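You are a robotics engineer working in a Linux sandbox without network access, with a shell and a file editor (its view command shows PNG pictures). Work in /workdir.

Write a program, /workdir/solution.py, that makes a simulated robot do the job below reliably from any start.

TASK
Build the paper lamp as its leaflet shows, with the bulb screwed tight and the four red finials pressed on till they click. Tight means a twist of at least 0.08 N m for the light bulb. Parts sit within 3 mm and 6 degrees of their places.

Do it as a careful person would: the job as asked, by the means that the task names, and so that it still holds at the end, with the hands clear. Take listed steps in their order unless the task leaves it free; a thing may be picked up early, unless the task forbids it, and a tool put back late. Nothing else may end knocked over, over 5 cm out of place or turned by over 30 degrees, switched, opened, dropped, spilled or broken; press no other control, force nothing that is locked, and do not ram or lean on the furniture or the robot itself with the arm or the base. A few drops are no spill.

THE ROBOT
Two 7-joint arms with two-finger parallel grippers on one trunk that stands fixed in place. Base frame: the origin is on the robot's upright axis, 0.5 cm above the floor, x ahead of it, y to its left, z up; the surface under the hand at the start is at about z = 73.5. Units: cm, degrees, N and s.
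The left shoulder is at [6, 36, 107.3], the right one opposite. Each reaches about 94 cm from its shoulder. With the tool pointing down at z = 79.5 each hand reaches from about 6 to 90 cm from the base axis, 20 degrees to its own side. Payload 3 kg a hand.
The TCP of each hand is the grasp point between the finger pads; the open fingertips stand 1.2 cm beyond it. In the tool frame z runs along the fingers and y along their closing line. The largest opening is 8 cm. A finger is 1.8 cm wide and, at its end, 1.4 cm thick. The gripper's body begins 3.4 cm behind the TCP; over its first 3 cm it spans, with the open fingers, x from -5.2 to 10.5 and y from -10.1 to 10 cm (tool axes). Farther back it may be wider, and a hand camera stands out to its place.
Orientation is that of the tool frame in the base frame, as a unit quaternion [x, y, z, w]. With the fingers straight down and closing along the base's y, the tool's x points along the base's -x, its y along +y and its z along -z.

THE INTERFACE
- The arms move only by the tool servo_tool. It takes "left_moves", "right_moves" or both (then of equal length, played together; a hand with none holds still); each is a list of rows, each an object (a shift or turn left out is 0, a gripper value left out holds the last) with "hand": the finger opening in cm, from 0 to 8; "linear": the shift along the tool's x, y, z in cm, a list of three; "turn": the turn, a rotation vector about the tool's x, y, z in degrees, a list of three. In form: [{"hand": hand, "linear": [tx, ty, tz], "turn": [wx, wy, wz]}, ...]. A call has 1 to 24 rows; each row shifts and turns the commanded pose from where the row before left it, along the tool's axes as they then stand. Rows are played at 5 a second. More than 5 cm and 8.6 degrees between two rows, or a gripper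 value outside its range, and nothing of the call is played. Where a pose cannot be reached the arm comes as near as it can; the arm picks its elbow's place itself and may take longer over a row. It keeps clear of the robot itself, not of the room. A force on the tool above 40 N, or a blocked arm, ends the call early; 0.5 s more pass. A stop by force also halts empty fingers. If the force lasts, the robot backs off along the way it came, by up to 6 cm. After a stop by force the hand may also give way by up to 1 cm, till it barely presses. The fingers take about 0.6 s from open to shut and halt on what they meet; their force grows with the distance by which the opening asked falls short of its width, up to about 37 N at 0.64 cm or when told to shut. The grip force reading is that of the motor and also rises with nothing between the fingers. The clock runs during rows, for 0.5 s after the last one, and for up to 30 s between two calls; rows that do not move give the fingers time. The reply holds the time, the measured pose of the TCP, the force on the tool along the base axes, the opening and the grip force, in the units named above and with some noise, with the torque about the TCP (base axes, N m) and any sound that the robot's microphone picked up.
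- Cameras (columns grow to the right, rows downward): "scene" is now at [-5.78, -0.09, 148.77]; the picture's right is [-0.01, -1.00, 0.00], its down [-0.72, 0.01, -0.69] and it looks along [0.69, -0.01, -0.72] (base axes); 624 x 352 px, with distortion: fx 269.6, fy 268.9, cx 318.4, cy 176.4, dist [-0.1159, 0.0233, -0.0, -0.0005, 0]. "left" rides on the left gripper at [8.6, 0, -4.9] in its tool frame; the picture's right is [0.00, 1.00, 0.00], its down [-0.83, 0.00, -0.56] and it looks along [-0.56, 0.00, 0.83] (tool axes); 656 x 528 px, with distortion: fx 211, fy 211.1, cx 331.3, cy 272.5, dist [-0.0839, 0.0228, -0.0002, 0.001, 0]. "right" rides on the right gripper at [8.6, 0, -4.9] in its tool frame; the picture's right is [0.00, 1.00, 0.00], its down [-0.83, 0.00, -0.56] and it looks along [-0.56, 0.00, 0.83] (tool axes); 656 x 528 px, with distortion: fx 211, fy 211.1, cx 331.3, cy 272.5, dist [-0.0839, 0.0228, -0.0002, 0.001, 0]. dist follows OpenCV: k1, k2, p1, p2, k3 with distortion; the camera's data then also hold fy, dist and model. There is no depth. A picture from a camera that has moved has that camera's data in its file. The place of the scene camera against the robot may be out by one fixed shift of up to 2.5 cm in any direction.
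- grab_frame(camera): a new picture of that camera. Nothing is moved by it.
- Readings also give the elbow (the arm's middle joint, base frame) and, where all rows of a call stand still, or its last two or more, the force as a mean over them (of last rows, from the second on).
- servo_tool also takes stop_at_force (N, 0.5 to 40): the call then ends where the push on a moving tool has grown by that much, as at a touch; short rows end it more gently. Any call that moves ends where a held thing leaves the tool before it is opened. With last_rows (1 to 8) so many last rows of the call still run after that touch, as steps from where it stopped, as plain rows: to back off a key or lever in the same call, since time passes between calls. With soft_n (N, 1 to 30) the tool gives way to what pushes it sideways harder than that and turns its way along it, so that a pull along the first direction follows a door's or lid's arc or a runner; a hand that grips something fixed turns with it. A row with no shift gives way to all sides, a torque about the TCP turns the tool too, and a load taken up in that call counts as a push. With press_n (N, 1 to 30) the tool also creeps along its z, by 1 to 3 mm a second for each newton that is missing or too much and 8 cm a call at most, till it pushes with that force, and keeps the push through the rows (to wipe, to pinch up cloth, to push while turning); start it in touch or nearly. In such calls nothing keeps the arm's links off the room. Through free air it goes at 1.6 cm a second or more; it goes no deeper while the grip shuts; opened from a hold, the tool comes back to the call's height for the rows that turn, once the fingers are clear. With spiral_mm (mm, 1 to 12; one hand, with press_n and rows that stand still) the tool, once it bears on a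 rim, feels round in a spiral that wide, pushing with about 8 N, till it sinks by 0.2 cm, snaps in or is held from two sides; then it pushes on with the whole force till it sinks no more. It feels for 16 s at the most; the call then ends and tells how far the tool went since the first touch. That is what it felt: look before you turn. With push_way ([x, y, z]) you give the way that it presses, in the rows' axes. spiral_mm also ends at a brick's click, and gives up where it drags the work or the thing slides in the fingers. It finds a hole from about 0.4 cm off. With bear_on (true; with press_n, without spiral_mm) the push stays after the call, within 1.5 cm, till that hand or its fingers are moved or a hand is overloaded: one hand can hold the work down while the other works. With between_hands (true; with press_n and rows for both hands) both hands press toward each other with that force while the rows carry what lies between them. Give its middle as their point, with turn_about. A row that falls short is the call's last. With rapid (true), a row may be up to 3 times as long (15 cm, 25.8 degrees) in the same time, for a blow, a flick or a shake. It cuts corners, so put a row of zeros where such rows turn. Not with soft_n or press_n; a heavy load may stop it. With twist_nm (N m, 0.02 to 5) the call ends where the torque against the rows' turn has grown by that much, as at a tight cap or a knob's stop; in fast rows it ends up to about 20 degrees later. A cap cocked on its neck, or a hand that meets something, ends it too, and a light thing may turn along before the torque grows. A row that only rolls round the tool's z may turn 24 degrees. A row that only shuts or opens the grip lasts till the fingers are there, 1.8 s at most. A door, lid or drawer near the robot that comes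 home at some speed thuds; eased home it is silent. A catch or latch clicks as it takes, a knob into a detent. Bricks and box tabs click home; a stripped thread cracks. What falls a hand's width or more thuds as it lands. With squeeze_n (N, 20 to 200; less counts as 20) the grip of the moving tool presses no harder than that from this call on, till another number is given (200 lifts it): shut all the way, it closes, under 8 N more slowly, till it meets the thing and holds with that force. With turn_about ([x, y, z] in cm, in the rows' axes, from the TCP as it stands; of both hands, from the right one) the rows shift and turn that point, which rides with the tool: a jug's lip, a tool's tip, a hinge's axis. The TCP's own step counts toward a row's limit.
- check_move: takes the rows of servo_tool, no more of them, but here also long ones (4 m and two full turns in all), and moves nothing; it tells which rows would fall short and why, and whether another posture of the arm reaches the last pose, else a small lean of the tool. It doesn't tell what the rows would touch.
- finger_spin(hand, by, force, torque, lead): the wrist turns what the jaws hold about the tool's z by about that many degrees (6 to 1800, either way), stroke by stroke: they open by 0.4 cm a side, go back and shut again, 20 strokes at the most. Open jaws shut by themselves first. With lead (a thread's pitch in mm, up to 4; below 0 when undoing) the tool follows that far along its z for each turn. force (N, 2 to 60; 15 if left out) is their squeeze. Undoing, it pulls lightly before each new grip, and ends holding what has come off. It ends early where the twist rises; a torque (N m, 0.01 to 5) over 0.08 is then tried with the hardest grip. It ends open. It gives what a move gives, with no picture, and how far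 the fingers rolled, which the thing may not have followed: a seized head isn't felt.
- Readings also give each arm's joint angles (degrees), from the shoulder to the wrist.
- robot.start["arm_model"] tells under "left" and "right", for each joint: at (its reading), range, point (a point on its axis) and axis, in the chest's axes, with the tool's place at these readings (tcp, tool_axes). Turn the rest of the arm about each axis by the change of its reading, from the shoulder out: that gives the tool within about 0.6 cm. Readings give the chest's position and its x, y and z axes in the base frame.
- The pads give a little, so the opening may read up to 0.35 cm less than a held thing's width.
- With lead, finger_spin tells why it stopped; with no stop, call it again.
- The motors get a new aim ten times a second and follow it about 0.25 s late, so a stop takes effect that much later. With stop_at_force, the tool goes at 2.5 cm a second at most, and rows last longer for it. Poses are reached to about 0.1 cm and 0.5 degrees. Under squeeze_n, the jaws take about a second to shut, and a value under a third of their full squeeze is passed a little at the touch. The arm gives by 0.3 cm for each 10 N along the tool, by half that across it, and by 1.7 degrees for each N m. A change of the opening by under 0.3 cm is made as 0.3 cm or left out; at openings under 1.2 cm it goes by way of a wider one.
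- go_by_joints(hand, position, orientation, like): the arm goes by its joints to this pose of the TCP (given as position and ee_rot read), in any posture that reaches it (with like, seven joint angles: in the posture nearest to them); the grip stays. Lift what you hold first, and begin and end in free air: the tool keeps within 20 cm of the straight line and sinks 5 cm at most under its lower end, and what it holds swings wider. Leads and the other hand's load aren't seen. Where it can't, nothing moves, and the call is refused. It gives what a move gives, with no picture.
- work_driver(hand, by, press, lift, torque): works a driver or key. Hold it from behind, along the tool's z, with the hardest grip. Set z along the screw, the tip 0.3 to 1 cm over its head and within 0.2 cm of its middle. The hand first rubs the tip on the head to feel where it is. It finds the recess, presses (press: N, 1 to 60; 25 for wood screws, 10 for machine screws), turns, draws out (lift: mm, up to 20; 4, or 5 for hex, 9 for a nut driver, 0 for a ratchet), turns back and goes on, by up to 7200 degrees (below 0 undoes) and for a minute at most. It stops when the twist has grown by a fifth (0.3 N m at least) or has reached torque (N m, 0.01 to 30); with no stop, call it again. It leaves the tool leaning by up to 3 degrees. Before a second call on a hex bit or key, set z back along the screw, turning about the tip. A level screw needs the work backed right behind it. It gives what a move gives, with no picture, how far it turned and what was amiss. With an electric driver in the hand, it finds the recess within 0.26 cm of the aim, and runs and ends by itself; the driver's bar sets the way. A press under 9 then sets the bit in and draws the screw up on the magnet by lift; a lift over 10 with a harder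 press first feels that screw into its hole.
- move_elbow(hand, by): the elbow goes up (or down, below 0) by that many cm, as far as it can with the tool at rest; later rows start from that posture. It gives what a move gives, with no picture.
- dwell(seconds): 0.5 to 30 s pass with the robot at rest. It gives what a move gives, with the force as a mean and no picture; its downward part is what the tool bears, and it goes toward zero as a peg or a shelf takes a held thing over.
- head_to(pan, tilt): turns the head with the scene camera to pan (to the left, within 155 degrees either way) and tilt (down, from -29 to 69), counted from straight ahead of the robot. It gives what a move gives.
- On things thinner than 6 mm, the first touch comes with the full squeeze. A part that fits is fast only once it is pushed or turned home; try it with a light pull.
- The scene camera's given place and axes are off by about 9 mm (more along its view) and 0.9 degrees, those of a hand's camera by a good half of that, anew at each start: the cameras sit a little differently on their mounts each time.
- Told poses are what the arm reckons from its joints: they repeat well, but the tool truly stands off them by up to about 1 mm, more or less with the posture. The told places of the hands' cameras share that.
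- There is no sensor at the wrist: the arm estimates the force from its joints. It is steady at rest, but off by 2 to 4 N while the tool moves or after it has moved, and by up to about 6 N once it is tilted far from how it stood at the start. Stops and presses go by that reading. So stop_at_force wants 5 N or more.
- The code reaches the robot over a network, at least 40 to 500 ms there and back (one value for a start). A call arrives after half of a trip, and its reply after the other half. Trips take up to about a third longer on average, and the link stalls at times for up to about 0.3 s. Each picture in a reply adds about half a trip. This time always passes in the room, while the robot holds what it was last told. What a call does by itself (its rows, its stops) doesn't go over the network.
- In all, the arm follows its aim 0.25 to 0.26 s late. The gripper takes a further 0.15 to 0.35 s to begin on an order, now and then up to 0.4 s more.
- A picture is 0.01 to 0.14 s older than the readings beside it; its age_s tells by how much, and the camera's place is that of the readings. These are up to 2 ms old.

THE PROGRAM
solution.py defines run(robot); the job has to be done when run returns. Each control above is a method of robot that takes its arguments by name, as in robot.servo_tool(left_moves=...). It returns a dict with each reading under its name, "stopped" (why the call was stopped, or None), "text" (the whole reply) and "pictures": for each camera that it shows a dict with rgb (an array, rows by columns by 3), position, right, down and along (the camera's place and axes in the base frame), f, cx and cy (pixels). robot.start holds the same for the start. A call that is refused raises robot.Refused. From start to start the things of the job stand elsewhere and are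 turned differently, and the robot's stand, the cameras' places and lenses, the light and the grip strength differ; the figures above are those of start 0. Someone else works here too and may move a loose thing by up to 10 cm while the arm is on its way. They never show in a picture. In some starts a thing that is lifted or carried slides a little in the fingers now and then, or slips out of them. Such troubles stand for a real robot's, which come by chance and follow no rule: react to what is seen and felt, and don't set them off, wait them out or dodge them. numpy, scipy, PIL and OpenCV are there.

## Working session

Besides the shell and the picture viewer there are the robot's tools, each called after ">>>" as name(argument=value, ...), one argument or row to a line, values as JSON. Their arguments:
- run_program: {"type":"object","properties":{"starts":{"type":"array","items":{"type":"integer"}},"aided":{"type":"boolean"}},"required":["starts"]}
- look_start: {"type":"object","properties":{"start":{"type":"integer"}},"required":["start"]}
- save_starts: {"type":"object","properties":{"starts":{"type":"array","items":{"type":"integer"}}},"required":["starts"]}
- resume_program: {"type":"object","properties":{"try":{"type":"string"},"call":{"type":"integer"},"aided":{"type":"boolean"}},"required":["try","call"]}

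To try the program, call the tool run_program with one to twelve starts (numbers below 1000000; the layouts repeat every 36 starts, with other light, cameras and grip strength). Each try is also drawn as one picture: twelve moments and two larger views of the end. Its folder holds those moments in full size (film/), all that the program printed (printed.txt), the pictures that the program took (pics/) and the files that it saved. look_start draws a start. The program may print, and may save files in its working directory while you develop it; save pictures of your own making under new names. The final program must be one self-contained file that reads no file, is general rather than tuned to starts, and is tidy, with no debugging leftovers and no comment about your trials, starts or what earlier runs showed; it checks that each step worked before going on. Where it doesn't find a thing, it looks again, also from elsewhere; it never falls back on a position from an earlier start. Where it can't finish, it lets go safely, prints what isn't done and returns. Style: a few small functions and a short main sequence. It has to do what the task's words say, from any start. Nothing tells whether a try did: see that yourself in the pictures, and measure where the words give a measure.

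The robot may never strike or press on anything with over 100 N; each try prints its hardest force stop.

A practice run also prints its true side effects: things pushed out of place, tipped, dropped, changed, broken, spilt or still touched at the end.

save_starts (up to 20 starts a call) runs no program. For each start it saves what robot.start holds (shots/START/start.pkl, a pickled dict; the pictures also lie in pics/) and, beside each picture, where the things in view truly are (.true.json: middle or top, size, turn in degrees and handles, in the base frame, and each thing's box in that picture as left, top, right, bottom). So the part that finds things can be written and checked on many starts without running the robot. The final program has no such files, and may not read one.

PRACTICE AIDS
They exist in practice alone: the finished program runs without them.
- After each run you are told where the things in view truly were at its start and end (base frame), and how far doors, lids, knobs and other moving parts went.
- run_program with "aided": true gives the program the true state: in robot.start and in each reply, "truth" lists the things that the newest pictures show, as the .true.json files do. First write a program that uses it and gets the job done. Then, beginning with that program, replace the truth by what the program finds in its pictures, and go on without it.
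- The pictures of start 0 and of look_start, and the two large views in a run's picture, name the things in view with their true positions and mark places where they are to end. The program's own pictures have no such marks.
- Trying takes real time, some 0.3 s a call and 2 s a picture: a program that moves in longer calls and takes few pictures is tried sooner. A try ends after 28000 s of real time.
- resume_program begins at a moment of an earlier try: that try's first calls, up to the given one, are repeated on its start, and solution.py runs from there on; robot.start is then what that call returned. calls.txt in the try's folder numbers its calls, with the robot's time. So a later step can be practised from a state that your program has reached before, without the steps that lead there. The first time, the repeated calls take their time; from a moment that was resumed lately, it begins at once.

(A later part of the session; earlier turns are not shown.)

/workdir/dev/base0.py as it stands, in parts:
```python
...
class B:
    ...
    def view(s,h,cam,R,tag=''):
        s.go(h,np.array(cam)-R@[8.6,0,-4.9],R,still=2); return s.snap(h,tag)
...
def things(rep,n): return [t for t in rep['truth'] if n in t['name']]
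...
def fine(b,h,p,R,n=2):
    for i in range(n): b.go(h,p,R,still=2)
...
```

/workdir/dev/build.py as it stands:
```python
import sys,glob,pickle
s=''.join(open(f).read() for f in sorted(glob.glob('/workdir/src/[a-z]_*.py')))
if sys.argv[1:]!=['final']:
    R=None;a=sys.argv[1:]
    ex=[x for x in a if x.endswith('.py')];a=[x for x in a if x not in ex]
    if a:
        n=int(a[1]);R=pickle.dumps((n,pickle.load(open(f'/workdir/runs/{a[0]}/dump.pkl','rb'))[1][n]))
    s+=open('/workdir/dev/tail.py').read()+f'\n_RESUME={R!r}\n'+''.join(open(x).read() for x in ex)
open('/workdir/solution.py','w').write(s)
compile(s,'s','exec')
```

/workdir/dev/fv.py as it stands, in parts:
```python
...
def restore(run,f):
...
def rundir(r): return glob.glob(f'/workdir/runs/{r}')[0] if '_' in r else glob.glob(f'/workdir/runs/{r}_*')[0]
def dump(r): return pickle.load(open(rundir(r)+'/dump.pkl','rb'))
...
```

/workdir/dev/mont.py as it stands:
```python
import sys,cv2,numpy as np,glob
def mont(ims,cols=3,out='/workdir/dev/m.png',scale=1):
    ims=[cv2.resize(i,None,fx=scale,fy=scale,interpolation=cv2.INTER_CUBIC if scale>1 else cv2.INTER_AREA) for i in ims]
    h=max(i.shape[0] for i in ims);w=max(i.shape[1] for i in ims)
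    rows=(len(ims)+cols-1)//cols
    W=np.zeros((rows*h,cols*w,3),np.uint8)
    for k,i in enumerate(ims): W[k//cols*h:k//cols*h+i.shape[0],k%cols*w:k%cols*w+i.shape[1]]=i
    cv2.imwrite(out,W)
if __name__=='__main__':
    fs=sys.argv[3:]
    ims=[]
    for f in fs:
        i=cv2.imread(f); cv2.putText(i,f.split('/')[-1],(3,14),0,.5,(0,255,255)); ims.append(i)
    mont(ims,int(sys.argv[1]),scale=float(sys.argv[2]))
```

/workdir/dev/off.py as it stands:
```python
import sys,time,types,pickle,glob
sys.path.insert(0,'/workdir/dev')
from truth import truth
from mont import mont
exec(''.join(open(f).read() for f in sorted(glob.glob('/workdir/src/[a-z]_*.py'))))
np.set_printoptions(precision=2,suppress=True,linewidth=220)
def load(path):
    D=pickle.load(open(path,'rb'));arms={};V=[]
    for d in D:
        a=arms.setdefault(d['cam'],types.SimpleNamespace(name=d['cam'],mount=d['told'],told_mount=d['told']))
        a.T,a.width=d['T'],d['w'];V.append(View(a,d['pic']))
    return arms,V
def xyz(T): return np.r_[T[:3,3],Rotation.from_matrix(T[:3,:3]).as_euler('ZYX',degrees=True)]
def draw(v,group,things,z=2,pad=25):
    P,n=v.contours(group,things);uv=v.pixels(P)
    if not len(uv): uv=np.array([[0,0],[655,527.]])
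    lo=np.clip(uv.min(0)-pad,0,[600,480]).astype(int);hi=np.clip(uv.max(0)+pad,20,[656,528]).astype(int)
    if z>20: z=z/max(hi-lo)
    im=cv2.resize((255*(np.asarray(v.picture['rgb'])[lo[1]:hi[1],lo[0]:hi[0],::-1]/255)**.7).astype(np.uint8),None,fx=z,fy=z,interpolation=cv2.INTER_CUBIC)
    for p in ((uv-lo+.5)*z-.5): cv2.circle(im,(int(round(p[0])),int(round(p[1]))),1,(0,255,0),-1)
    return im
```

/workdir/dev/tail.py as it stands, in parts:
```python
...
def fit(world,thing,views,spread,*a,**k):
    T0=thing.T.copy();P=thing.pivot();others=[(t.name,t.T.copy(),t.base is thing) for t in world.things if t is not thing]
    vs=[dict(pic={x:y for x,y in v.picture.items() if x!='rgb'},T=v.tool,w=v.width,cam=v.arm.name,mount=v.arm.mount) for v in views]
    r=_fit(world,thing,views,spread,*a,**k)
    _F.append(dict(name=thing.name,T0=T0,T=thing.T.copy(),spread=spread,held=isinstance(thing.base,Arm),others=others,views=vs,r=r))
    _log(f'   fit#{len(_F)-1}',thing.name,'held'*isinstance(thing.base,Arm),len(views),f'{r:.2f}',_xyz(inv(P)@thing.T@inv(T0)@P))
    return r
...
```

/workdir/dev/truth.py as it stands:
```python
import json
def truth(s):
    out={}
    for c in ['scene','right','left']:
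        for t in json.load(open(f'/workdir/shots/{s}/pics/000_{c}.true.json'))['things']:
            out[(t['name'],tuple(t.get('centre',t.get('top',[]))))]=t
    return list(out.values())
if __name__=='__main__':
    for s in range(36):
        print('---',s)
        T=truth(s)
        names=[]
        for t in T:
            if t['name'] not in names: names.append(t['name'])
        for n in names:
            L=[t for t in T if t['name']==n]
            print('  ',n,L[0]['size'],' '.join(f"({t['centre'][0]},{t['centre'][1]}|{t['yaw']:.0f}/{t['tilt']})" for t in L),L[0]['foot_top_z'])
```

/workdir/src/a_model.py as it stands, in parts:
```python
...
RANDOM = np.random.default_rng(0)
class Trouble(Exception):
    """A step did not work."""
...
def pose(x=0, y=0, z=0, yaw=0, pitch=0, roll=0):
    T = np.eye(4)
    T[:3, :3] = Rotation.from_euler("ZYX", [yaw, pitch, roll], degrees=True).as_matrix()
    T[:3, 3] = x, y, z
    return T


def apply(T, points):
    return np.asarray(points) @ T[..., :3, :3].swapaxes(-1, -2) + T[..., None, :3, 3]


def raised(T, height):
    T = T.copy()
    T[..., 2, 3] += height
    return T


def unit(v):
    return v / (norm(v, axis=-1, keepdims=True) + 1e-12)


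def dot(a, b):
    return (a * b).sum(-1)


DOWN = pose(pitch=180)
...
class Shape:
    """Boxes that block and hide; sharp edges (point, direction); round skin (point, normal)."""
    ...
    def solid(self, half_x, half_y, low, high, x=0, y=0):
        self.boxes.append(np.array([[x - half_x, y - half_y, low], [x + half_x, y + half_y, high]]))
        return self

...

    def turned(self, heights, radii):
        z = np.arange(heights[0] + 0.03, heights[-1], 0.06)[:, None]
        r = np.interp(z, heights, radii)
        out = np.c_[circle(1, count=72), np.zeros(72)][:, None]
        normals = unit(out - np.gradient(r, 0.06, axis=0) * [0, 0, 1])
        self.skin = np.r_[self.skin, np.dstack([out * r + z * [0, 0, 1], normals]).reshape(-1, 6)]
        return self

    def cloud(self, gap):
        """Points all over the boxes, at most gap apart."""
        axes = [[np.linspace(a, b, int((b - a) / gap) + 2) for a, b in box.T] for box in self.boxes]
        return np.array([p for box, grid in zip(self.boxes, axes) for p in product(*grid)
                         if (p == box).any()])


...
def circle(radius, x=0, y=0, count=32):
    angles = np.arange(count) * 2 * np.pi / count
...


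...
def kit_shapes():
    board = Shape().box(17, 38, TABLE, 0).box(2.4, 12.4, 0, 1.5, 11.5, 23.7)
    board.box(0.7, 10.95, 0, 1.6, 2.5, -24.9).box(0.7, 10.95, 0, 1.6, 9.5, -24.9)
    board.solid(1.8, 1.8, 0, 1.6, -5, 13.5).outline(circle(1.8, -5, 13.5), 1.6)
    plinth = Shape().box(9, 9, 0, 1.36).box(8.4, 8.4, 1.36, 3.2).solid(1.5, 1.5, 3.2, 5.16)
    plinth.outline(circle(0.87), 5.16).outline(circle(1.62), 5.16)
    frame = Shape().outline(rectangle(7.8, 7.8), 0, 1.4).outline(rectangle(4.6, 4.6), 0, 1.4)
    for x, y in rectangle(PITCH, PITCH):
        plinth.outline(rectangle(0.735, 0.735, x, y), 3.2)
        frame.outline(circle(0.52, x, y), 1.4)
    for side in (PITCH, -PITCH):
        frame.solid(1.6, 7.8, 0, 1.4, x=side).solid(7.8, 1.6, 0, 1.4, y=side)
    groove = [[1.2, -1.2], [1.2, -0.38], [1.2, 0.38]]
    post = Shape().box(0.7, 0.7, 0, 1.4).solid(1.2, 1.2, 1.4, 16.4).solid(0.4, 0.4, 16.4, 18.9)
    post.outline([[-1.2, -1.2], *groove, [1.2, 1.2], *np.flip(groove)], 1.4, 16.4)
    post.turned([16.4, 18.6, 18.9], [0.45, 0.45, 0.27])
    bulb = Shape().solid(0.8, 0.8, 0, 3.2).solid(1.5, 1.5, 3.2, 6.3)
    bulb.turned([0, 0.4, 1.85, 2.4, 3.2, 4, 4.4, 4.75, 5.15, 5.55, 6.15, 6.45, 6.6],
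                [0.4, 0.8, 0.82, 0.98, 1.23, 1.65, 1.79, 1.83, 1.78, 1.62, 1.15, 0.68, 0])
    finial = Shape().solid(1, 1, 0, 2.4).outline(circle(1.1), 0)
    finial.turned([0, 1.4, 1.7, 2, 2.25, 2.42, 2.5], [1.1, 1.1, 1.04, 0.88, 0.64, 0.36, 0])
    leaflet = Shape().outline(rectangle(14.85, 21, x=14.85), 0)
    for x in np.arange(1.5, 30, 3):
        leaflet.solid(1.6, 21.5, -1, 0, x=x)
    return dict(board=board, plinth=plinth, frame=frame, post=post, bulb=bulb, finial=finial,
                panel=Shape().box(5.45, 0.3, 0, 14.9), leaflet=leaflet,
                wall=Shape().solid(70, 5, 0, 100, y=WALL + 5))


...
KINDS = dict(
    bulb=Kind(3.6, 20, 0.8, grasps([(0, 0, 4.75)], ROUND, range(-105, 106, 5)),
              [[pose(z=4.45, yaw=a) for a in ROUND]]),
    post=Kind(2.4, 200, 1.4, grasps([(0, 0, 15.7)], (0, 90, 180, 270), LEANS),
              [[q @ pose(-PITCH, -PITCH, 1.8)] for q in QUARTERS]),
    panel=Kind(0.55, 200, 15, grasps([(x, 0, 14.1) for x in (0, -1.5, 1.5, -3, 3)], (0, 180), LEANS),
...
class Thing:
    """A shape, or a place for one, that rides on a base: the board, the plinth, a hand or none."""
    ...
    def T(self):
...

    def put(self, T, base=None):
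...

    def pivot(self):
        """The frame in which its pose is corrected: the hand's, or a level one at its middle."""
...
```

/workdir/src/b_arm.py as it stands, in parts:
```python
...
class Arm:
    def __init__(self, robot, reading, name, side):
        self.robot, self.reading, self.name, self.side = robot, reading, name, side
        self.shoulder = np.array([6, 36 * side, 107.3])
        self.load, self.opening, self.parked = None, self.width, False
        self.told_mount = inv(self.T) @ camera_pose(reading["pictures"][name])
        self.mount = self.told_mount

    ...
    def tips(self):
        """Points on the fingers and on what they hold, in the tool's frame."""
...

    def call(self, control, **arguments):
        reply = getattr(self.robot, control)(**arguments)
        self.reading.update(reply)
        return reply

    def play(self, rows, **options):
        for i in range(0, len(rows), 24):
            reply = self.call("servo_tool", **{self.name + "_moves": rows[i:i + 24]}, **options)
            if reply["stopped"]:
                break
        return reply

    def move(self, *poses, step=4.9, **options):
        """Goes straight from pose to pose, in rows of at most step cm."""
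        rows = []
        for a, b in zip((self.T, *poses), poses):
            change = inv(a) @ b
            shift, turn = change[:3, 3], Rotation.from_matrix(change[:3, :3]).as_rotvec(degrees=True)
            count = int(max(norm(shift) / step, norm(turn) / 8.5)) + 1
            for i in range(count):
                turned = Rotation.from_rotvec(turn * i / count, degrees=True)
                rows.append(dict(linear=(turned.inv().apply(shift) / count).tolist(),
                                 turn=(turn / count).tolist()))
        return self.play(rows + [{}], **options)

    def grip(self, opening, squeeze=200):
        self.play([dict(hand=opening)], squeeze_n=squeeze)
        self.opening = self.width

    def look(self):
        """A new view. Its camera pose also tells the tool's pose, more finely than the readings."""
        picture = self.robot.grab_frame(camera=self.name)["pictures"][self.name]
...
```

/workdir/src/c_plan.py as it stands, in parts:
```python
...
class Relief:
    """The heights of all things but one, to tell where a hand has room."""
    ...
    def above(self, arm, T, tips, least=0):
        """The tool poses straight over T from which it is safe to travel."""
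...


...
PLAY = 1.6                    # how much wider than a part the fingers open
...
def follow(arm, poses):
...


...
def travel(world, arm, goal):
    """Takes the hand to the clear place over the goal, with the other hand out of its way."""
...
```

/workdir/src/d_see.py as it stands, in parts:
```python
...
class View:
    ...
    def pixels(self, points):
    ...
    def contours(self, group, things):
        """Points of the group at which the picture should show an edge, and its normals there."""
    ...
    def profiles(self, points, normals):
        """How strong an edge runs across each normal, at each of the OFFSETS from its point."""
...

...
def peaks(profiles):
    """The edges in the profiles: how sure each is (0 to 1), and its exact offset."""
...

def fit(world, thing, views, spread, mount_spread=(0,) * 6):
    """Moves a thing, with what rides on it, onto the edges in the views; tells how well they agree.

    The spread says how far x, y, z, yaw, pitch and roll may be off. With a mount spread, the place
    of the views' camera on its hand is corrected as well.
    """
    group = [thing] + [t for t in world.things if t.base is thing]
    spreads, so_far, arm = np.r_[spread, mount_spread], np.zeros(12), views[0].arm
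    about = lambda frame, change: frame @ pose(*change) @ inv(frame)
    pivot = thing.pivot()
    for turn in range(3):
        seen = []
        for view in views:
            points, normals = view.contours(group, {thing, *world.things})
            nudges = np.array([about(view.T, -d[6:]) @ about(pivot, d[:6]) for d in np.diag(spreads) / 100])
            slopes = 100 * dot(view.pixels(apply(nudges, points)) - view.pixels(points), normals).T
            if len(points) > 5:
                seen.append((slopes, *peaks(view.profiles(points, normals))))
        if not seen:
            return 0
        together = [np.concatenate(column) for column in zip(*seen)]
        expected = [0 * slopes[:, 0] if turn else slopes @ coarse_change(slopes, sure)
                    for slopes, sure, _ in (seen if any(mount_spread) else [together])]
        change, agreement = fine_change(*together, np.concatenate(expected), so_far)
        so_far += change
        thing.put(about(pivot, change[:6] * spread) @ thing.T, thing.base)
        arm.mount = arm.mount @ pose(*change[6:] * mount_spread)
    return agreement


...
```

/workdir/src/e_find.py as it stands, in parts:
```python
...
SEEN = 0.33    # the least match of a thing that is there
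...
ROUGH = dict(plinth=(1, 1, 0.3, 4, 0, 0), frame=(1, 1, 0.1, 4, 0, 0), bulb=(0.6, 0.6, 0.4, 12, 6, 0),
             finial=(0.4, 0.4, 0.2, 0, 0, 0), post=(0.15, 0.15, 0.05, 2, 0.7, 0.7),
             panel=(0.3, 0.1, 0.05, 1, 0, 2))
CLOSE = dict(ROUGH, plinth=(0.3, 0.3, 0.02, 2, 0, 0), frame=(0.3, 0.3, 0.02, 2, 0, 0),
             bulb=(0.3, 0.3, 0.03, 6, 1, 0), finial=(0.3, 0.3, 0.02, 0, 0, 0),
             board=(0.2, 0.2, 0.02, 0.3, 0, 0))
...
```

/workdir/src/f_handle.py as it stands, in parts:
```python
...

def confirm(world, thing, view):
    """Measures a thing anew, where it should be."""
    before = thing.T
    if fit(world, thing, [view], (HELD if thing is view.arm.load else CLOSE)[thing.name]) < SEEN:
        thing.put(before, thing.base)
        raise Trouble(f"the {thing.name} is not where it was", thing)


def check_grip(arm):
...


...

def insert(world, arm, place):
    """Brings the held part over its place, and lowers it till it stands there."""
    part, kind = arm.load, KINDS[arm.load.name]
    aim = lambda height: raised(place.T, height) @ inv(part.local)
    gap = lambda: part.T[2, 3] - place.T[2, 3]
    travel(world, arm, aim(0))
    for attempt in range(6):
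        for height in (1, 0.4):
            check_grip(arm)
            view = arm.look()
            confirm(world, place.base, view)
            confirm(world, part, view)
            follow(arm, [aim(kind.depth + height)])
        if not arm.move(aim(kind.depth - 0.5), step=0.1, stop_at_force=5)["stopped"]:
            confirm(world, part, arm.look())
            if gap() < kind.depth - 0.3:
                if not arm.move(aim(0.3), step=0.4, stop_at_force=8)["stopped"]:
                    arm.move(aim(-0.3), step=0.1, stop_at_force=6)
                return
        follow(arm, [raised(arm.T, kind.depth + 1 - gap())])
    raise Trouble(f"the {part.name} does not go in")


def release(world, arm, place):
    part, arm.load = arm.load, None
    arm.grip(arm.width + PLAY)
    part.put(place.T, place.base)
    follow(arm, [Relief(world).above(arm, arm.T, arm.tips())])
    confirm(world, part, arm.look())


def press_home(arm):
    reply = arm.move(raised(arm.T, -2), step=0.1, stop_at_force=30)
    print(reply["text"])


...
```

>>> resume_program(
  try="015_start1",
  call=132,
  aided=true,
)

```text
start 1: the program ran to its end; ended at 776 s after 282 calls; force stops 0; side effects: an post is still touched; picture: runs/017_start1/film.png
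truly, at the start (base frame, cm): lamp plinth middle [69.8, 3.6, 78.3], turned -90.0 degrees; grooved post middle [77.4, 36.5, 85.2], turned -90.0 degrees; grooved post middle [77.4, 30.3, 85.2], turned 0.0 degrees; grooved post middle [77.4, 24.1, 85.2], turned 0.0 degrees; grooved post middle [77.3, 17.9, 85.2], turned -90.0 degrees; paper panel middle [71.7, -13.2, 83.2], turned 180.0 degrees; paper panel middle [71.7, -18.8, 83.2], turned 180.0 degrees; paper panel middle [71.6, -24.4, 83.2], turned 180.0 degrees; paper panel middle [71.6, -30.0, 83.2], turned 180.0 degrees; top frame middle [56.4, 38.4, 76.4], turned -104.0 degrees; light bulb middle [54.4, 4.8, 77.2], turned -100.0 degrees; red finial middle [65.4, -33.1, 76.9], turned -62.0 degrees; red finial middle [52.3, -1.1, 76.9], turned -148.0 degrees; red finial middle [58.5, -17.1, 76.9], turned -54.0 degrees; red finial middle [80.2, -26.4, 76.9], turned 44.0 degrees; blue work board middle [65.8, 3.6, 76.0], turned -90.0 degrees
truly, at the end (base frame, cm): lamp plinth middle [69.8, 3.6, 78.3], turned -91.0 degrees; grooved post middle [75.9, -2.7, 86.9], turned 0.0 degrees; grooved post middle [76.1, 9.7, 86.9], turned 179.0 degrees; grooved post middle [63.9, 9.8, 88.8], turned -91.0 degrees; grooved post middle [77.3, 17.9, 85.2], turned -90.0 degrees; paper panel middle [71.7, -13.2, 83.2], turned 180.0 degrees; paper panel middle [71.7, -18.9, 83.1], turned 180.0 degrees; paper panel middle [71.6, -24.5, 83.1], turned 180.0 degrees; paper panel middle [71.6, -30.1, 83.1], turned 180.0 degrees; top frame middle [56.4, 38.4, 76.4], turned -104.0 degrees; light bulb middle [69.8, 3.6, 82.7], turned -178.0 degrees; red finial middle [65.4, -33.1, 76.9], turned -62.0 degrees; red finial middle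 [52.3, -1.1, 76.9], turned -148.0 degrees; red finial middle [58.5, -17.1, 76.9], turned -54.0 degrees; red finial middle [80.2, -26.4, 76.9], turned 44.0 degrees; blue work board middle [65.8, 3.6, 76.0], turned -90.0 degrees
post@134l0/0 
tip[-0.22 -0.04] -37,+08/3:+15s  -07,+05/3:+16s  -04,+11/3:+14s  -06,-06/3:+13s  +06,+05/3:+13s  +18,-01/0:+15s  +22,-04/3:+15s  
tip[-0.11 -0.13] -22,+02/3:+12s  -15,+08/2:+13s  -07,+07/0:+14s  -00,+07/0:+12s  +14,+07/3:+12s  +17,+07/2:+11s  +24,+06/2:+11s  
tip[-0.13 -0.15] -21,+08/3:+11s  -10,-06/3:+13s  -10,-07/2:+12s  -07,-15/3:-09s  -05,-16/3:-04s  +19,-18/3:+12s  +23,-00/3:+12s  
tip[-0.18 -0.16] -29,+16/3:+08s  -13,+14/3:+08s  -02,+07/3:+09s  -05,+20/3:+10s  +12,+19/3:+06s  +18,+16/0:+08s  +25,+15/3:+11s  
tip[-0.13 -0.17] -25,-14/2:-42#  -22,-04/3:-51#  -06,-07/3:-46#  -02,-10/3:-53#  +08,-19/1:+13s  +08,-09/3:+00s  +12,-29/3:+11s  
tip[-0.21 -0.12] -19,+31/3:+10s  -16,+27/2:+10s  -08,+26/2:+11s  +01,+33/3:+10s  +10,+23/0:+09s  +19,+32/3:+11s  +23,+23/0:+11s  
tip[-0.2  -0.12] -24,-21/3:-42#  -13,-40/3:-52#  -08,-22/3:-51#  -01,-27/1:-51#  +03,-20/3:-06s  +12,-26/3:+14s  +28,-22/3:+15s  
EXC Trouble('done') ['install:936', 'transfer:986', 'transfer:924', 'insert:1022']
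END calls 414 clock 776 cpu 2
```

```bash
cd /workdir/dev; cat > e3.py <<'E'
from fv import *
F,S=dump('017');run=rundir('017');ims=[]
for i,f in enumerate(F):
    if f['name']!='plinth':continue
    w,t,V=restore(run,f);v=V[0];t.put(f['T']);H=lambda:apply(t.T,[[-6.2,6.2,3.2]])[0];o=f"{i} hole {H()}"
    for x in w.things:
        if x.base is t:x.put(x.T)
    r=fit(w,t,V,CLOSE['plinth']);o+=f" alone {r:.2f} {H()} yaw {xyz(t.T)[3]:.2f}"
    if i==2:
        im=cv2.resize((255*(v.picture['rgb'][120:230,290:400,::-1]/255)**.6).astype(np.uint8),None,fx=7,fy=7,interpolation=cv2.INTER_CUBIC)
        for g,c in(([t],(0,255,0)),([Thing('post',F[i+1]['T'])],(0,255,255))):
            for p in (v.pixels(v.contours(g,g)[0])-[290,120]+.5)*7-.5: cv2.circle(im,(int(round(p[0])),int(round(p[1]))),1,c,-1)
        ims.append(im)
    r=fit(w,t,V,(.3,.3,.3,1,1,1));o+=f" free {r:.2f} {H()} {xyz(t.T)[3:]}"
    print(o)
mont(ims,1)
E
python3 e3.py
```

```text
2 hole [63.67  9.97 79.04] alone 0.58 [63.61  9.76 79.03] yaw -0.82 free 0.60 [63.64  9.76 79.23] [-0.79  0.73  0.75]
4 hole [63.69  9.96 79.05] alone 0.59 [63.61  9.77 79.05] yaw -0.88 free 0.61 [63.63  9.77 79.05] [-0.9   0.17  0.08]
6 hole [63.7   9.97 79.07] alone 0.59 [63.6   9.81 79.07] yaw -0.86 free 0.59 [63.64  9.87 78.94] [-1.06  0.03 -0.98]
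8 hole [63.68  9.94 79.07] alone 0.60 [63.61  9.76 79.07] yaw -0.82 free 0.62 [63.61  9.75 79.1 ] [-0.78  0.11  0.44]
10 hole [63.67  9.96 79.05] alone 0.55 [63.61  9.78 79.05] yaw -0.90 free 0.57 [63.61  9.77 79.05] [-0.9   0.04  0.3 ]
12 hole [63.69  9.96 79.06] alone 0.55 [63.64  9.84 79.05] yaw -1.08 free 0.56 [63.63  9.83 78.83] [-1.05 -0.51 -0.72]
14 hole [63.7   9.97 79.04] alone 0.59 [63.63  9.81 79.04] yaw -0.93 free 0.60 [63.67  9.84 78.8 ] [-1.03  0.13 -1.75]
```

View /workdir/dev/m.png

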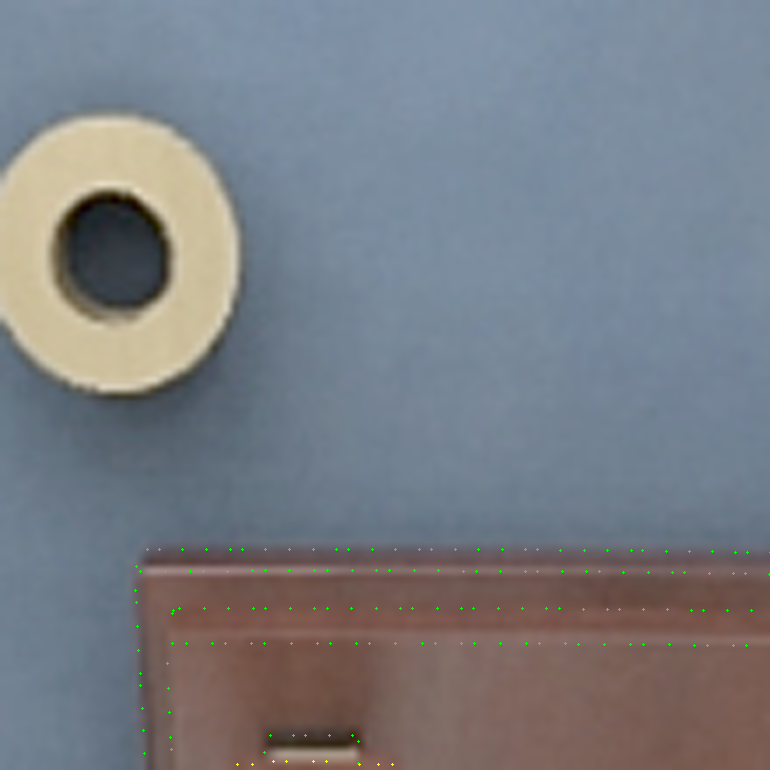

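```bash
cd /workdir; cat > dev/t_fine.py <<'E'
def run(robot):
    a=Arm(robot,dict(robot.start),'left',1)
    C=a.T.copy();L=[]
    _p=a.call
    def call(control,**k):
        nonlocal C
        for r in k['left_moves']:
            D=pose(*r.get('linear',[0,0,0]));D[:3,:3]=Rotation.from_rotvec(r.get('turn',[0,0,0]),degrees=True).as_matrix();C=C@D
        rep=_p(control,**k);L.append((tag,k['left_moves'],C.copy(),a.T,a.joints));return rep
    a.call=call
    T0=pose(64,10,112)@pose(yaw=-90)@DOWN;tag='go'
    a.move(raised(a.T,112-a.T[2,3]),T0)
    tag='rot'
    for sg in(1,-1):
        for i in range(10):a.play([dict(turn=[0,.1*sg,0]),{}])
    for tag,dz,n,z in(('short',.35,1,1),('shortwait',.35,1,5),('long',1.5,1,1),('slow',.6,6,1),('longwait',1.5,1,5)):
        for i in range(12):
            a.play([dict(linear=[*RANDOM.normal(0,.08,2),-dz],turn=[*RANDOM.normal(0,.2,2),0])]+[dict(linear=[0,0,dz/n])]*n+[{}]*z)
    for tag,d in(('roll',4),('roll12',12)):
        for i in range(12):
            a.play([dict(linear=[*RANDOM.normal(0,.08,2),0],turn=[*RANDOM.normal(0,.2,2),d]),dict(turn=[0,0,-d]),{}])
    _pk.dump(L,open('fine.pkl','wb'))
E
python3 dev/build.py dev/t_fine.py
```

```text
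(no output)
```

>>> run_program(
  starts=[1],
  aided=true,
)

```text
start 1: the program ran to its end; ended at 169 s after 105 calls; force stops 0; side effects: none; picture: runs/018_start1/film.png
truly, at the start (base frame, cm): lamp plinth middle [69.8, 3.6, 78.3], turned -90.0 degrees; grooved post middle [77.4, 36.5, 85.2], turned -90.0 degrees; grooved post middle [77.4, 30.3, 85.2], turned 0.0 degrees; grooved post middle [77.4, 24.1, 85.2], turned 0.0 degrees; grooved post middle [77.3, 17.9, 85.2], turned -90.0 degrees; paper panel middle [71.7, -13.2, 83.2], turned 180.0 degrees; paper panel middle [71.7, -18.8, 83.2], turned 180.0 degrees; paper panel middle [71.6, -24.4, 83.2], turned 180.0 degrees; paper panel middle [71.6, -30.0, 83.2], turned 180.0 degrees; top frame middle [56.4, 38.4, 76.4], turned -104.0 degrees; light bulb middle [54.4, 4.8, 77.2], turned -100.0 degrees; red finial middle [65.4, -33.1, 76.9], turned -62.0 degrees; red finial middle [52.3, -1.1, 76.9], turned -148.0 degrees; red finial middle [58.5, -17.1, 76.9], turned -54.0 degrees; red finial middle [80.2, -26.4, 76.9], turned 44.0 degrees; blue work board middle [65.8, 3.6, 76.0], turned -90.0 degrees
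truly, at the end (base frame, cm): lamp plinth middle [69.8, 3.6, 78.3], turned -90.0 degrees; grooved post middle [77.4, 36.5, 85.2], turned -90.0 degrees; grooved post middle [77.4, 30.3, 85.2], turned 0.0 degrees; grooved post middle [77.4, 24.1, 85.2], turned 0.0 degrees; grooved post middle [77.3, 17.9, 85.2], turned -90.0 degrees; paper panel middle [71.7, -13.2, 83.2], turned 180.0 degrees; paper panel middle [71.7, -18.8, 83.2], turned 180.0 degrees; paper panel middle [71.6, -24.4, 83.2], turned 180.0 degrees; paper panel middle [71.6, -30.0, 83.2], turned 180.0 degrees; top frame middle [56.4, 38.4, 76.4], turned -104.0 degrees; light bulb middle [54.4, 4.8, 77.2], turned -100.0 degrees; red finial middle [65.4, -33.1, 76.9], turned -62.0 degrees; red finial middle [52.3, -1.1, 76.9], turned -148.0 degrees; red finial middle [58.5, -17.1, 76.9], turned -54.0 degrees; red finial middle [80.2, -26.4, 76.9], turned 44.0 degrees; blue work board middle [65.8, 3.6, 76.0], turned -90.0 degrees
```

```bash
cd /workdir/dev; cat > e4.py <<'E'
from off import *
L=pickle.load(open('../runs/018_start1/fine.pkl','rb'))
from itertools import groupby
for tag,g in groupby(L,lambda l:l[0]):
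    E=np.array([xyz(inv(C)@T) for _,_,C,T,_ in g])
    print(tag,'mean',E.mean(0),'sd',E.std(0))
    if tag in('rot','short','long'): print((100*E.T).round().astype(int))
E
python3 e4.py
```

```text
go mean [0.04 0.03 0.03 0.16 0.08 0.08] sd [0. 0. 0. 0. 0. 0.]
rot mean [ 0.03  0.03  0.01  0.   -0.02  0.1 ] sd [0.01 0.   0.   0.   0.15 0.06]
[[  4   4   4   3   3   3   3   3   1   2   2   2   4   3   3   3   3   6   5   5]
 [  2   2   2   3   2   3   3   2   3   3   3   3   3   3   3   3   3   2   3   3]
 [  1   1   1   1   1   1   1   1   1   1   1   1   1   1   1   1   1   1   1   1]
 [  0   0   0   0   0   0   0   0   0   0   0   0   0   0   0   0   0   0   0   0]
 [-10 -20 -30  17   7  -3 -13 -23  15   5  15  25 -21 -11  -1   9  19  -4 -10   0]
 [ 16  16  16   8   8   8   8   8   8   8   8   8  16  16  16  16  16   0   0   0]]
short mean [ 0.04 -0.01  0.02  0.05 -0.06 -0.06] sd [0.03 0.01 0.03 0.07 0.13 0.11]
[[  5   6   9  -2   7   0   4   6   3  11   3   1]
 [ -1   0   0   1   0  -1  -3  -2  -3   0  -3  -1]
 [  4   7   3   0   6   4   0  -3  -2   2  -1   6]
 [  0   0   0   0   0   0  16   0  16  16   8   8]
 [  6 -13 -22   1 -20  14   0   4  -3 -33  -8   1]
 [ -5 -31 -10   7  -2   4 -14   6   2 -14   0 -13]]
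shortwait mean [ 0.01 -0.01  0.02  0.08  0.07 -0.19] sd [0.02 0.01 0.02 0.05 0.16 0.19]
long mean [ 0.03 -0.01  0.01  0.1   0.03 -0.06] sd [0.03 0.03 0.03 0.08 0.18 0.11]
[[  1   1   5   9   2   4   1   3   4  -3   9   0]
 [ -5   0   2   0  -1   1  -3   1   3   1   1  -8]
 [  4  -2   6   2   0   2  -5  -5   5   2   2   2]
 [  0   0   0  16  16  16  16  16  16  15  -1  15]
 [ 15  37  24   6  21  -2 -14 -19 -25  11  -5 -13]
 [-12  -8   6  17   3 -13 -23   5  -6 -14  -7 -15]]
slow mean [ 0.03 -0.    0.02 -0.01  0.07 -0.08] sd [0.03 0.03 0.02 0.05 0.12 0.18]
longwait mean [ 0.04 -0.01  0.02 -0.04 -0.02 -0.08] sd [0.03 0.03 0.02 0.03 0.14 0.1 ]
roll mean [ 0.03  0.01  0.01 -0.01  0.08 -0.11] sd [0.02 0.03 0.01 0.13 0.12 0.11]
roll12 mean [ 0.04  0.01  0.02  0.01 -0.04  0.  ] sd [0.03 0.02 0.03 0.12 0.07 0.13]
```

```bash
cd /workdir/dev; python3 fv.py 340 015 52 53 55 57 63 66 67 68
```

```text
(no output)
```

View /workdir/dev/m.png

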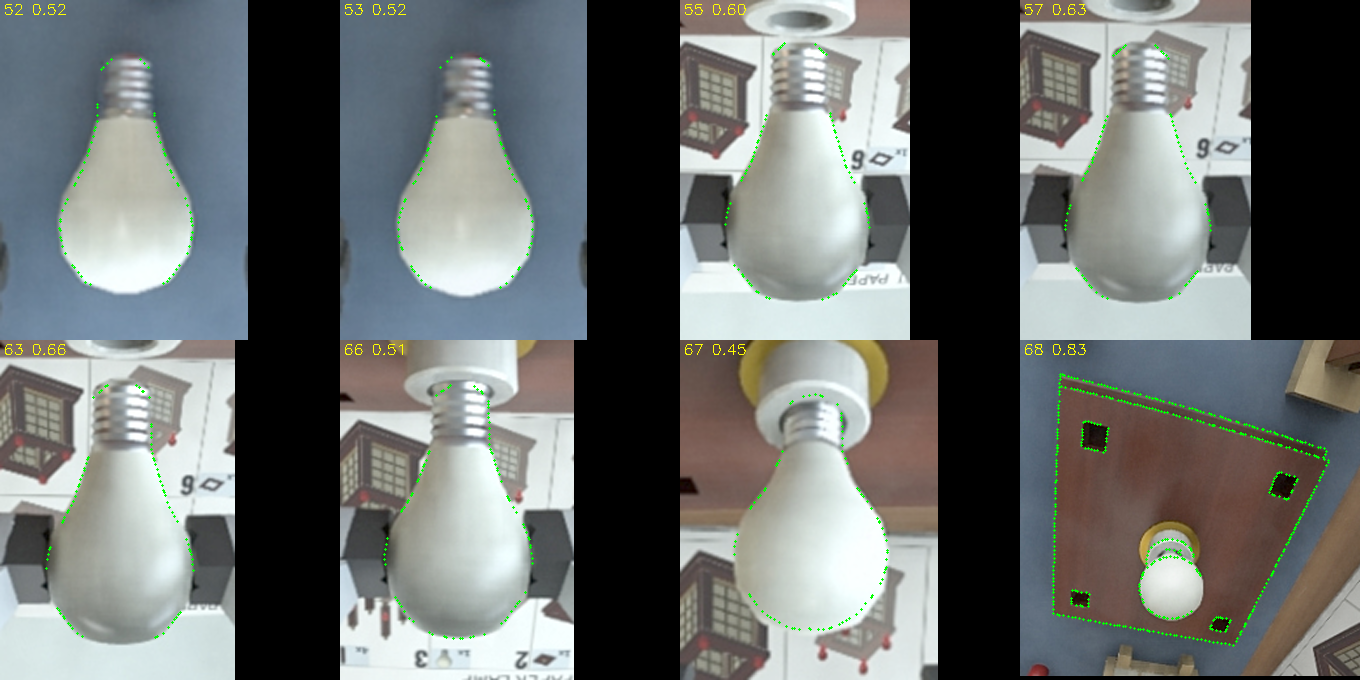

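```bash
cd /workdir; python3 - <<'E'
s=open('src/a_model.py').read()
a=s.index('    def turned');b=s.index('    def cloud')
s=s[:a]+'''    def turned(self, heights, radii):
        slants = np.arctan2(-np.diff(radii), np.diff(heights))
        knots = np.c_[np.repeat(radii, 2)[1:-1], np.repeat(heights, 2)[1:-1], np.repeat(slants, 2)]
        r, z, slant = np.concatenate([np.linspace(a, b, int(norm(b - a) / 0.08) + 1, endpoint=False)
                                      for a, b in zip(knots, knots[1:])]).T
        out, up = np.cos(slant), np.sin(slant)
        self.skin = np.concatenate([np.c_[x * r, y * r, z, x * out, y * out, up] for x, y in circle(1, count=72)])
        return self

'''+s[b:]
s=s.replace('''def unit(v):''','''def between(a, b, share):
    change = inv(a) @ b
    part = pose(*share * change[:3, 3])
    part[:3, :3] = Rotation.from_rotvec(share * turn_of(change), degrees=True).as_matrix()
    return a @ part


def turn_of(T):
    return Rotation.from_matrix(T[:3, :3]).as_rotvec(degrees=True)


def unit(v):''')
open('src/a_model.py','w').write(s)
s=open('src/d_see.py').read()
s=s.replace("def fit(world, thing, views, spread, mount_spread=(0,) * 6):","def fit(world, thing, views, spread, mount_spread=(0,) * 6, near=None):")
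s=s.replace('''    of the views' camera on its hand is corrected as well.
''','''    of the views' camera on its hand is corrected as well. With near, only edges round that pose count.
''')
s=s.replace('''    pivot = thing.pivot()
''','''    pivot = thing.pivot()
    hiding = [t for t in world.things if t is not thing] + [thing] * bool(len(thing.shape.edges))
''').replace('''            points, normals = view.contours(group, {thing, *world.things})
''','''            points, normals = view.contours(group, hiding)
            if near is not None:
                close = norm(points - near[:3, 3], axis=1) < 10.5
                points, normals = points[close], normals[close]
''')
open('src/d_see.py','w').write(s)
E
cd dev; cat > e5.py <<'E'
from fv import *
F,S=dump('015');run=rundir('015');ims=[]
for i in (53,55,66):
    w,t,V=restore(run,F[i]);v=V[0];T=F[i]['T']
    e=apply(inv(T),v.T[None,:3,3])[0];A=T@pose(yaw=np.degrees(np.arctan2(e[1],e[0])));print(norm(e[:2]),e[2])
    g=np.dstack(np.meshgrid([0],np.arange(-2.2,2.2,.01),np.arange(7,-.5,-.01),indexing='ij')).reshape(440,3,750).transpose(2,0,1)
    im=cv2.remap(np.ascontiguousarray(v.picture['rgb'][...,::-1]),np.float32(v.pixels(apply(A,g))),None,cv2.INTER_CUBIC)
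    for z in np.arange(0,7,.5):
        for y in np.arange(-2,2.1,.5): cv2.circle(im,(int(220+y*100),int(700-z*100)),1,(0,0,255),-1)
        cv2.putText(im,str(z),(0,int(700-z*100)),0,.35,(0,0,255))
    ims.append(im)
mont(ims,3)
E
python3 e5.py
```

```text
13.199754241781886 3.2273601859497205
9.67812572551638 2.2791932954822443
9.805404990056294 5.243316908174265
```

View /workdir/dev/m.png

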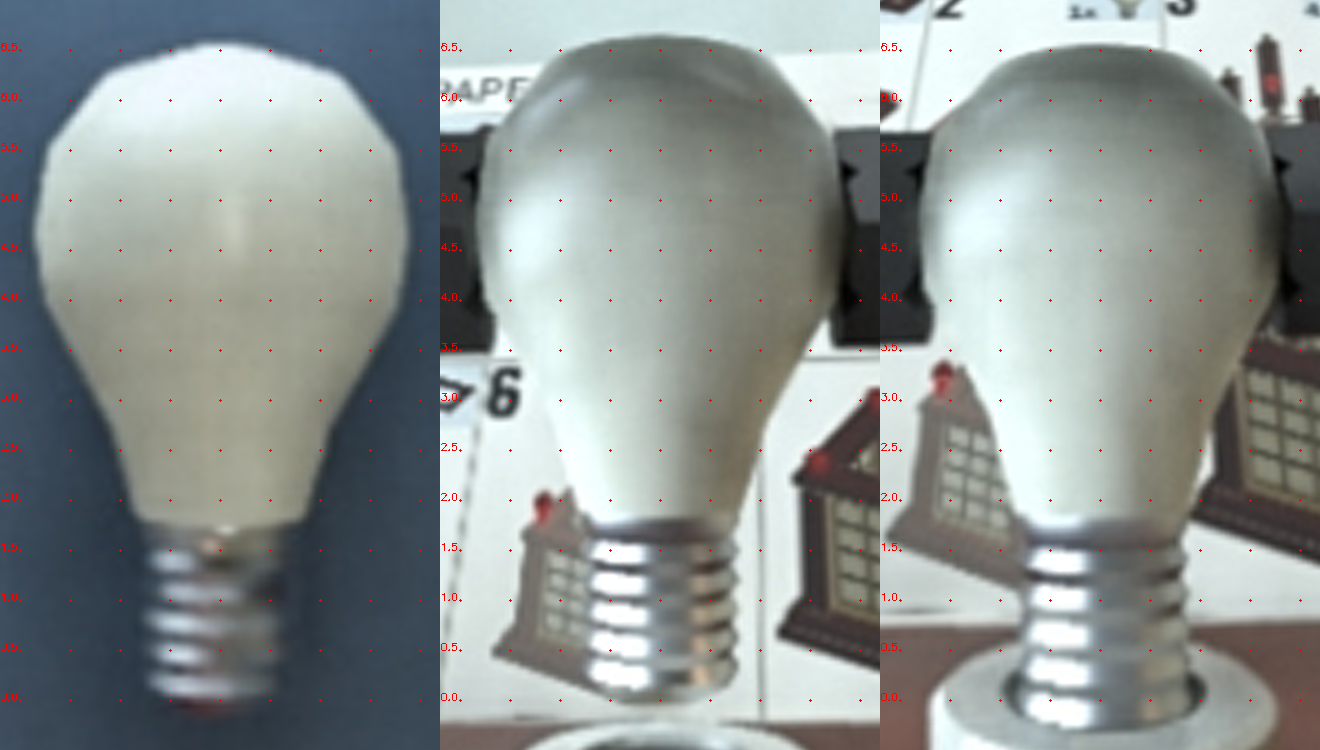

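```bash
cd /workdir; python3 - <<'E'
s=open('src/a_model.py').read()
a=s.index('    bulb.turned(');b=s.index('    leaflet = ')
s=s[:a]+'''    bulb.turned([0, 0.15, 1.75, 1.85, 2.8, 4, 4.7, 5.5, 6.23, 6.58],
                [0, 0.7, 0.75, 0.85, 1.12, 1.75, 1.84, 1.72, 1.17, 0])
    finial = Shape().solid(1, 1, 0, 2.4)
    finial.turned([0, 0, 1.4, 1.7, 2, 2.25, 2.42, 2.5], [1, 1.1, 1.1, 1.04, 0.88, 0.64, 0.36, 0])
'''+s[b:]
open('src/a_model.py','w').write(s)
E
cd dev; cat > e6.py <<'E'
from fv import *
def resid(w,t,V,maxd=32):
    R=[]
    for v in V:
        P,n=v.contours([t],[o for o in w.things if o is not t])
        if len(P)<8 or norm(t.T[:3,3]-v.T[:3,3])>maxd:continue
        su,of=peaks(v.profiles(P,n));k=(su/(1+(of/2.5)**2)**2).argmax(1);j=np.arange(len(k));L=apply(inv(t.T),P)
        N=t.shape.skin[[norm(t.shape.skin[:,:3]-l,axis=1).argmin() for l in L],3:]@t.T[:3,:3].T
        g=dot(v.pixels(P+.01*N)-v.pixels(P),n)*100;m=(su[j,k]>.6)&(abs(of[j,k])<3.5)&(abs(g)>3)
        R.append(np.c_[L[:,2],of[j,k]/g][m])
    return R
def table(R,bins):
    R=np.concatenate(R);print(' '.join(f'{a:.2f}:{np.median(R[m,1]):+.2f}({m.sum()})' for a,b in zip(bins,bins[1:]) if (m:=(R[:,0]>=a-.001)&(R[:,0]<b-.001)).sum()>5))
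if __name__=='__main__':
  RB=[];RF=[]
  for s,r in [(8,'011'),(12,'011'),(23,'012'),(9,'012'),(20,'012')]:
    arms,V=load(f'../runs/{r}_start{s}/views.pkl');L,M=pickle.load(open(f'w{s}.pkl','rb'))
    for h in M:arms[h].mount=M[h]
    w=types.SimpleNamespace(things=[Thing(n,T) for n,T in L[:-1]]);w.board=w.things[0];o=f'{s}'
    for t in w.things:
        if t.name in('bulb','finial'):
            a=fit(w,t,V,ROUGH[t.name]);(RB if t.name=='bulb' else RF).extend(resid(w,t,V))
            o+=f" {a:.2f}/z{(t.pivot()-w.board.T)[2,3]:.2f}"+(f" pitch {xyz(t.T)[4]:.1f}" if t.name=='bulb' else '')
    print(o)
  table(RB,np.arange(0,6.9,.4));table(RF,np.arange(0,2.7,.2))
E
python3 e6.py
```

```text
8 0.73/z1.08 pitch 77.0 0.74/z0.05 0.64/z0.02 0.60/z0.04 0.58/z-0.01
12 0.56/z1.80 pitch 64.0 0.68/z-0.06 0.62/z-0.05 0.59/z-0.04 0.59/z-0.01
23 0.71/z1.83 pitch 77.0 0.65/z-1.07 0.64/z-0.03 0.60/z0.04 0.56/z-0.07
9 0.70/z1.94 pitch 76.4 0.67/z0.07 0.65/z0.03 0.63/z0.02 0.61/z0.01
20 0.65/z1.82 pitch 76.8 0.63/z0.00 0.65/z-0.03 0.60/z0.04 0.61/z-0.03
0.00:+0.01(104) 0.40:-0.02(47) 0.80:-0.00(37) 1.20:-0.00(36) 1.60:-0.04(74) 2.00:-0.00(41) 2.40:-0.01(33) 2.80:-0.00(55) 3.20:-0.00(52) 3.60:-0.00(35) 4.00:+0.00(65) 4.40:+0.00(41) 4.80:-0.00(39) 5.20:-0.00(52) 5.60:+0.01(49) 6.00:+0.00(110) 6.40:+0.01(23)
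0.00:-0.13(280) 0.20:-0.01(41) 0.40:-0.02(34) 0.60:-0.04(43) 0.80:+0.00(25) 1.00:-0.00(41) 1.20:-0.01(38) 1.40:-0.02(277) 1.60:-0.04(272) 1.80:-0.06(20) 2.00:-0.04(86) 2.20:-0.03(24)
```

```bash
cd /workdir; python3 - <<'E'
s=open('src/b_arm.py').read()
a=s.index('    def call(');b=s.index('    def grip')
s=s[:a]+'''    def call(self, control, **arguments):
        """Rows go on from the commanded pose; this keeps track of it, averaging over the readings."""
        reply = getattr(self.robot, control)(**arguments)
        self.reading.update(reply)
        miss = inv(self.aim) @ self.T
        followed = not reply["stopped"] and norm(miss[:3, 3]) < 0.3 and norm(turn_of(miss)) < 1.2
        self.readings = min(self.readings + 1, 5) if followed and control == "servo_tool" else 1
        self.aim = between(self.aim, self.T, 1 / self.readings)
        return reply

    def play(self, poses, **options):
        """One row for each pose."""
        for start in range(0, len(poses), 24):
            rows = []
            for T in poses[start:start + 24]:
                change, self.aim = inv(self.aim) @ T, T
                rows.append(dict(linear=change[:3, 3].tolist(), turn=turn_of(change).tolist()))
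            reply = self.call("servo_tool", **{self.name + "_moves": rows}, **options)
            if reply["stopped"]:
                break
        return reply

    def move(self, *poses, step=4.6, **options):
        """Goes straight from pose to pose, in rows of at most step cm."""
        path = []
        for a, b in zip((self.aim, *poses), poses):
            count = int(max(norm((b - a)[:3, 3]) / step, norm(turn_of(inv(a) @ b)) / 8.2)) + 1
            path += [between(a, b, (i + 1) / count) for i in range(count)]
        return self.play(path + path[-1:], **options)

'''+s[b:]
s=s.replace('''        self.play([dict(hand=opening)], squeeze_n=squeeze)
''','''        self.call("servo_tool", **{self.name + "_moves": [dict(hand=opening)]}, squeeze_n=squeeze)
''').replace('''        self.told_mount =''','''        self.aim, self.readings = self.T, 1
        self.told_mount =''')
s=s.replace('''            if reply["stopped"]:
                break
        return reply

    def move''','''            if reply["stopped"] or not np.allclose(self.aim, T, atol=[0.005] * 3 + [0.2]):
                break
        return reply

    def move''')
open('src/b_arm.py','w').write(s)
s=open('src/f_handle.py').read()
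s=s.replace("def confirm(world, thing, view):","def confirm(world, thing, view, near=None):").replace("CLOSE)[thing.name]) < SEEN","CLOSE)[thing.name], near=near) < SEEN")
a=s.index('def insert');b=s.index('def press_home')
s=s[:a]+'''def insert(world, arm, place):
    """Brings the held part over its place, and lowers it till it stands there."""
    part, kind = arm.load, KINDS[arm.load.name]
    aim = lambda height: pose(*nudge, height) @ place.T @ inv(part.local)
    gap = lambda: part.T[2, 3] - place.T[2, 3]
    travel(world, arm, place.T @ inv(part.local))
    for nudge in [(0, 0), (0, 0), *circle(0.18, count=6)]:
        for height in (1.2, 0.5):
            check_grip(arm)
            view = arm.look()
            confirm(world, part, view)
            if place.base is world.plinth:
                confirm(world, world.plinth, view, raised(place.T, kind.depth))
            follow(arm, [aim(kind.depth + height)])
        if not arm.move(aim(kind.depth - 0.5), step=0.1, stop_at_force=5)["stopped"]:
            confirm(world, part, arm.look())
            if gap() < kind.depth - 0.3:
                if not arm.move(aim(0.3), step=0.4, stop_at_force=8)["stopped"]:
                    arm.move(aim(-0.3), step=0.1, stop_at_force=6)
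                return
        follow(arm, [raised(arm.T, kind.depth + 1 - gap())])
    raise Trouble(f"the {part.name} does not go in")


def release(world, arm, place):
    part, arm.load = arm.load, None
    arm.grip(arm.width + PLAY)
    part.put(place.T, place.base)
    follow(arm, [Relief(world).above(arm, arm.aim, arm.tips())])
    confirm(world, part, arm.look())
    if place.base is world.plinth:
        part.put(place.T, place.base)


'''+s[b:]
open('src/f_handle.py','w').write(s)
E
python3 dev/build.py; cat > dev/lg.sh <<'E'
# lg.sh RUN FROM [TO] [grep]
awk -v a=$2 -v b=${3:-99999} '{n=$1;gsub(/[][]/,"",n)} n+0>=a && n+0<=b' /workdir/runs/$1*/log.txt | sed 's/servo //; s/  */ /g; s/\[ /[/g; s/ \]/]/g; s/, / /g; s/-0\. /0 /g; s/\b0\. /0 /g; s/\b0\.\([0-9]\)/.\1/g' | grep -E "${4:-.}" | cut -c1-170
E
```

```text
(no output)
```

>>> run_program(
  starts=[1],
  aided=true,
)

```text
start 1: the program ran to its end; ended at 358 s after 132 calls; force stops 0; side effects: an post is still touched; picture: runs/019_start1/film.png
truly, at the start (base frame, cm): lamp plinth middle [69.8, 3.6, 78.3], turned -90.0 degrees; grooved post middle [77.4, 36.5, 85.2], turned -90.0 degrees; grooved post middle [77.4, 30.3, 85.2], turned 0.0 degrees; grooved post middle [77.4, 24.1, 85.2], turned 0.0 degrees; grooved post middle [77.3, 17.9, 85.2], turned -90.0 degrees; paper panel middle [71.7, -13.2, 83.2], turned 180.0 degrees; paper panel middle [71.7, -18.8, 83.2], turned 180.0 degrees; paper panel middle [71.6, -24.4, 83.2], turned 180.0 degrees; paper panel middle [71.6, -30.0, 83.2], turned 180.0 degrees; top frame middle [56.4, 38.4, 76.4], turned -104.0 degrees; light bulb middle [54.4, 4.8, 77.2], turned -100.0 degrees; red finial middle [65.4, -33.1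, 76.9], turned -62.0 degrees; red finial middle [52.3, -1.1, 76.9], turned -148.0 degrees; red finial middle [58.5, -17.1, 76.9], turned -54.0 degrees; red finial middle [80.2, -26.4, 76.9], turned 44.0 degrees; blue work board middle [65.8, 3.6, 76.0], turned -90.0 degrees
truly, at the end (base frame, cm): lamp plinth middle [69.8, 3.6, 78.3], turned -90.0 degrees; grooved post middle [77.4, 36.5, 85.2], turned -90.0 degrees; grooved post middle [77.4, 30.3, 85.2], turned 0.0 degrees; grooved post middle [77.4, 24.1, 85.2], turned 0.0 degrees; grooved post middle [76.2, 9.5, 89.2], turned 179.0 degrees; paper panel middle [71.7, -13.2, 83.2], turned 180.0 degrees; paper panel middle [71.7, -18.8, 83.2], turned 180.0 degrees; paper panel middle [71.6, -24.4, 83.2], turned 180.0 degrees; paper panel middle [71.6, -30.0, 83.2], turned 180.0 degrees; top frame middle [56.4, 38.4, 76.4], turned -104.0 degrees; light bulb middle [69.8, 3.6, 82.7], turned -175.0 degrees; red finial middle [65.4, -33.1, 76.9], turned -62.0 degrees; red finial middle [52.2, -1.1, 76.9], turned -148.0 degrees; red finial middle [58.5, -17.1, 76.9], turned -54.0 degrees; red finial middle [80.2, -26.4, 76.9], turned 44.0 degrees; blue work board middle [65.8, 3.6, 76.0], turned -90.0 degrees
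bulb@43r33/45 post@76l0/0 
EXC Trouble('the post does not go in') ['install:961', 'transfer:1011', 'transfer:949', 'insert:909']
END calls 132 clock 358 cpu 17
```

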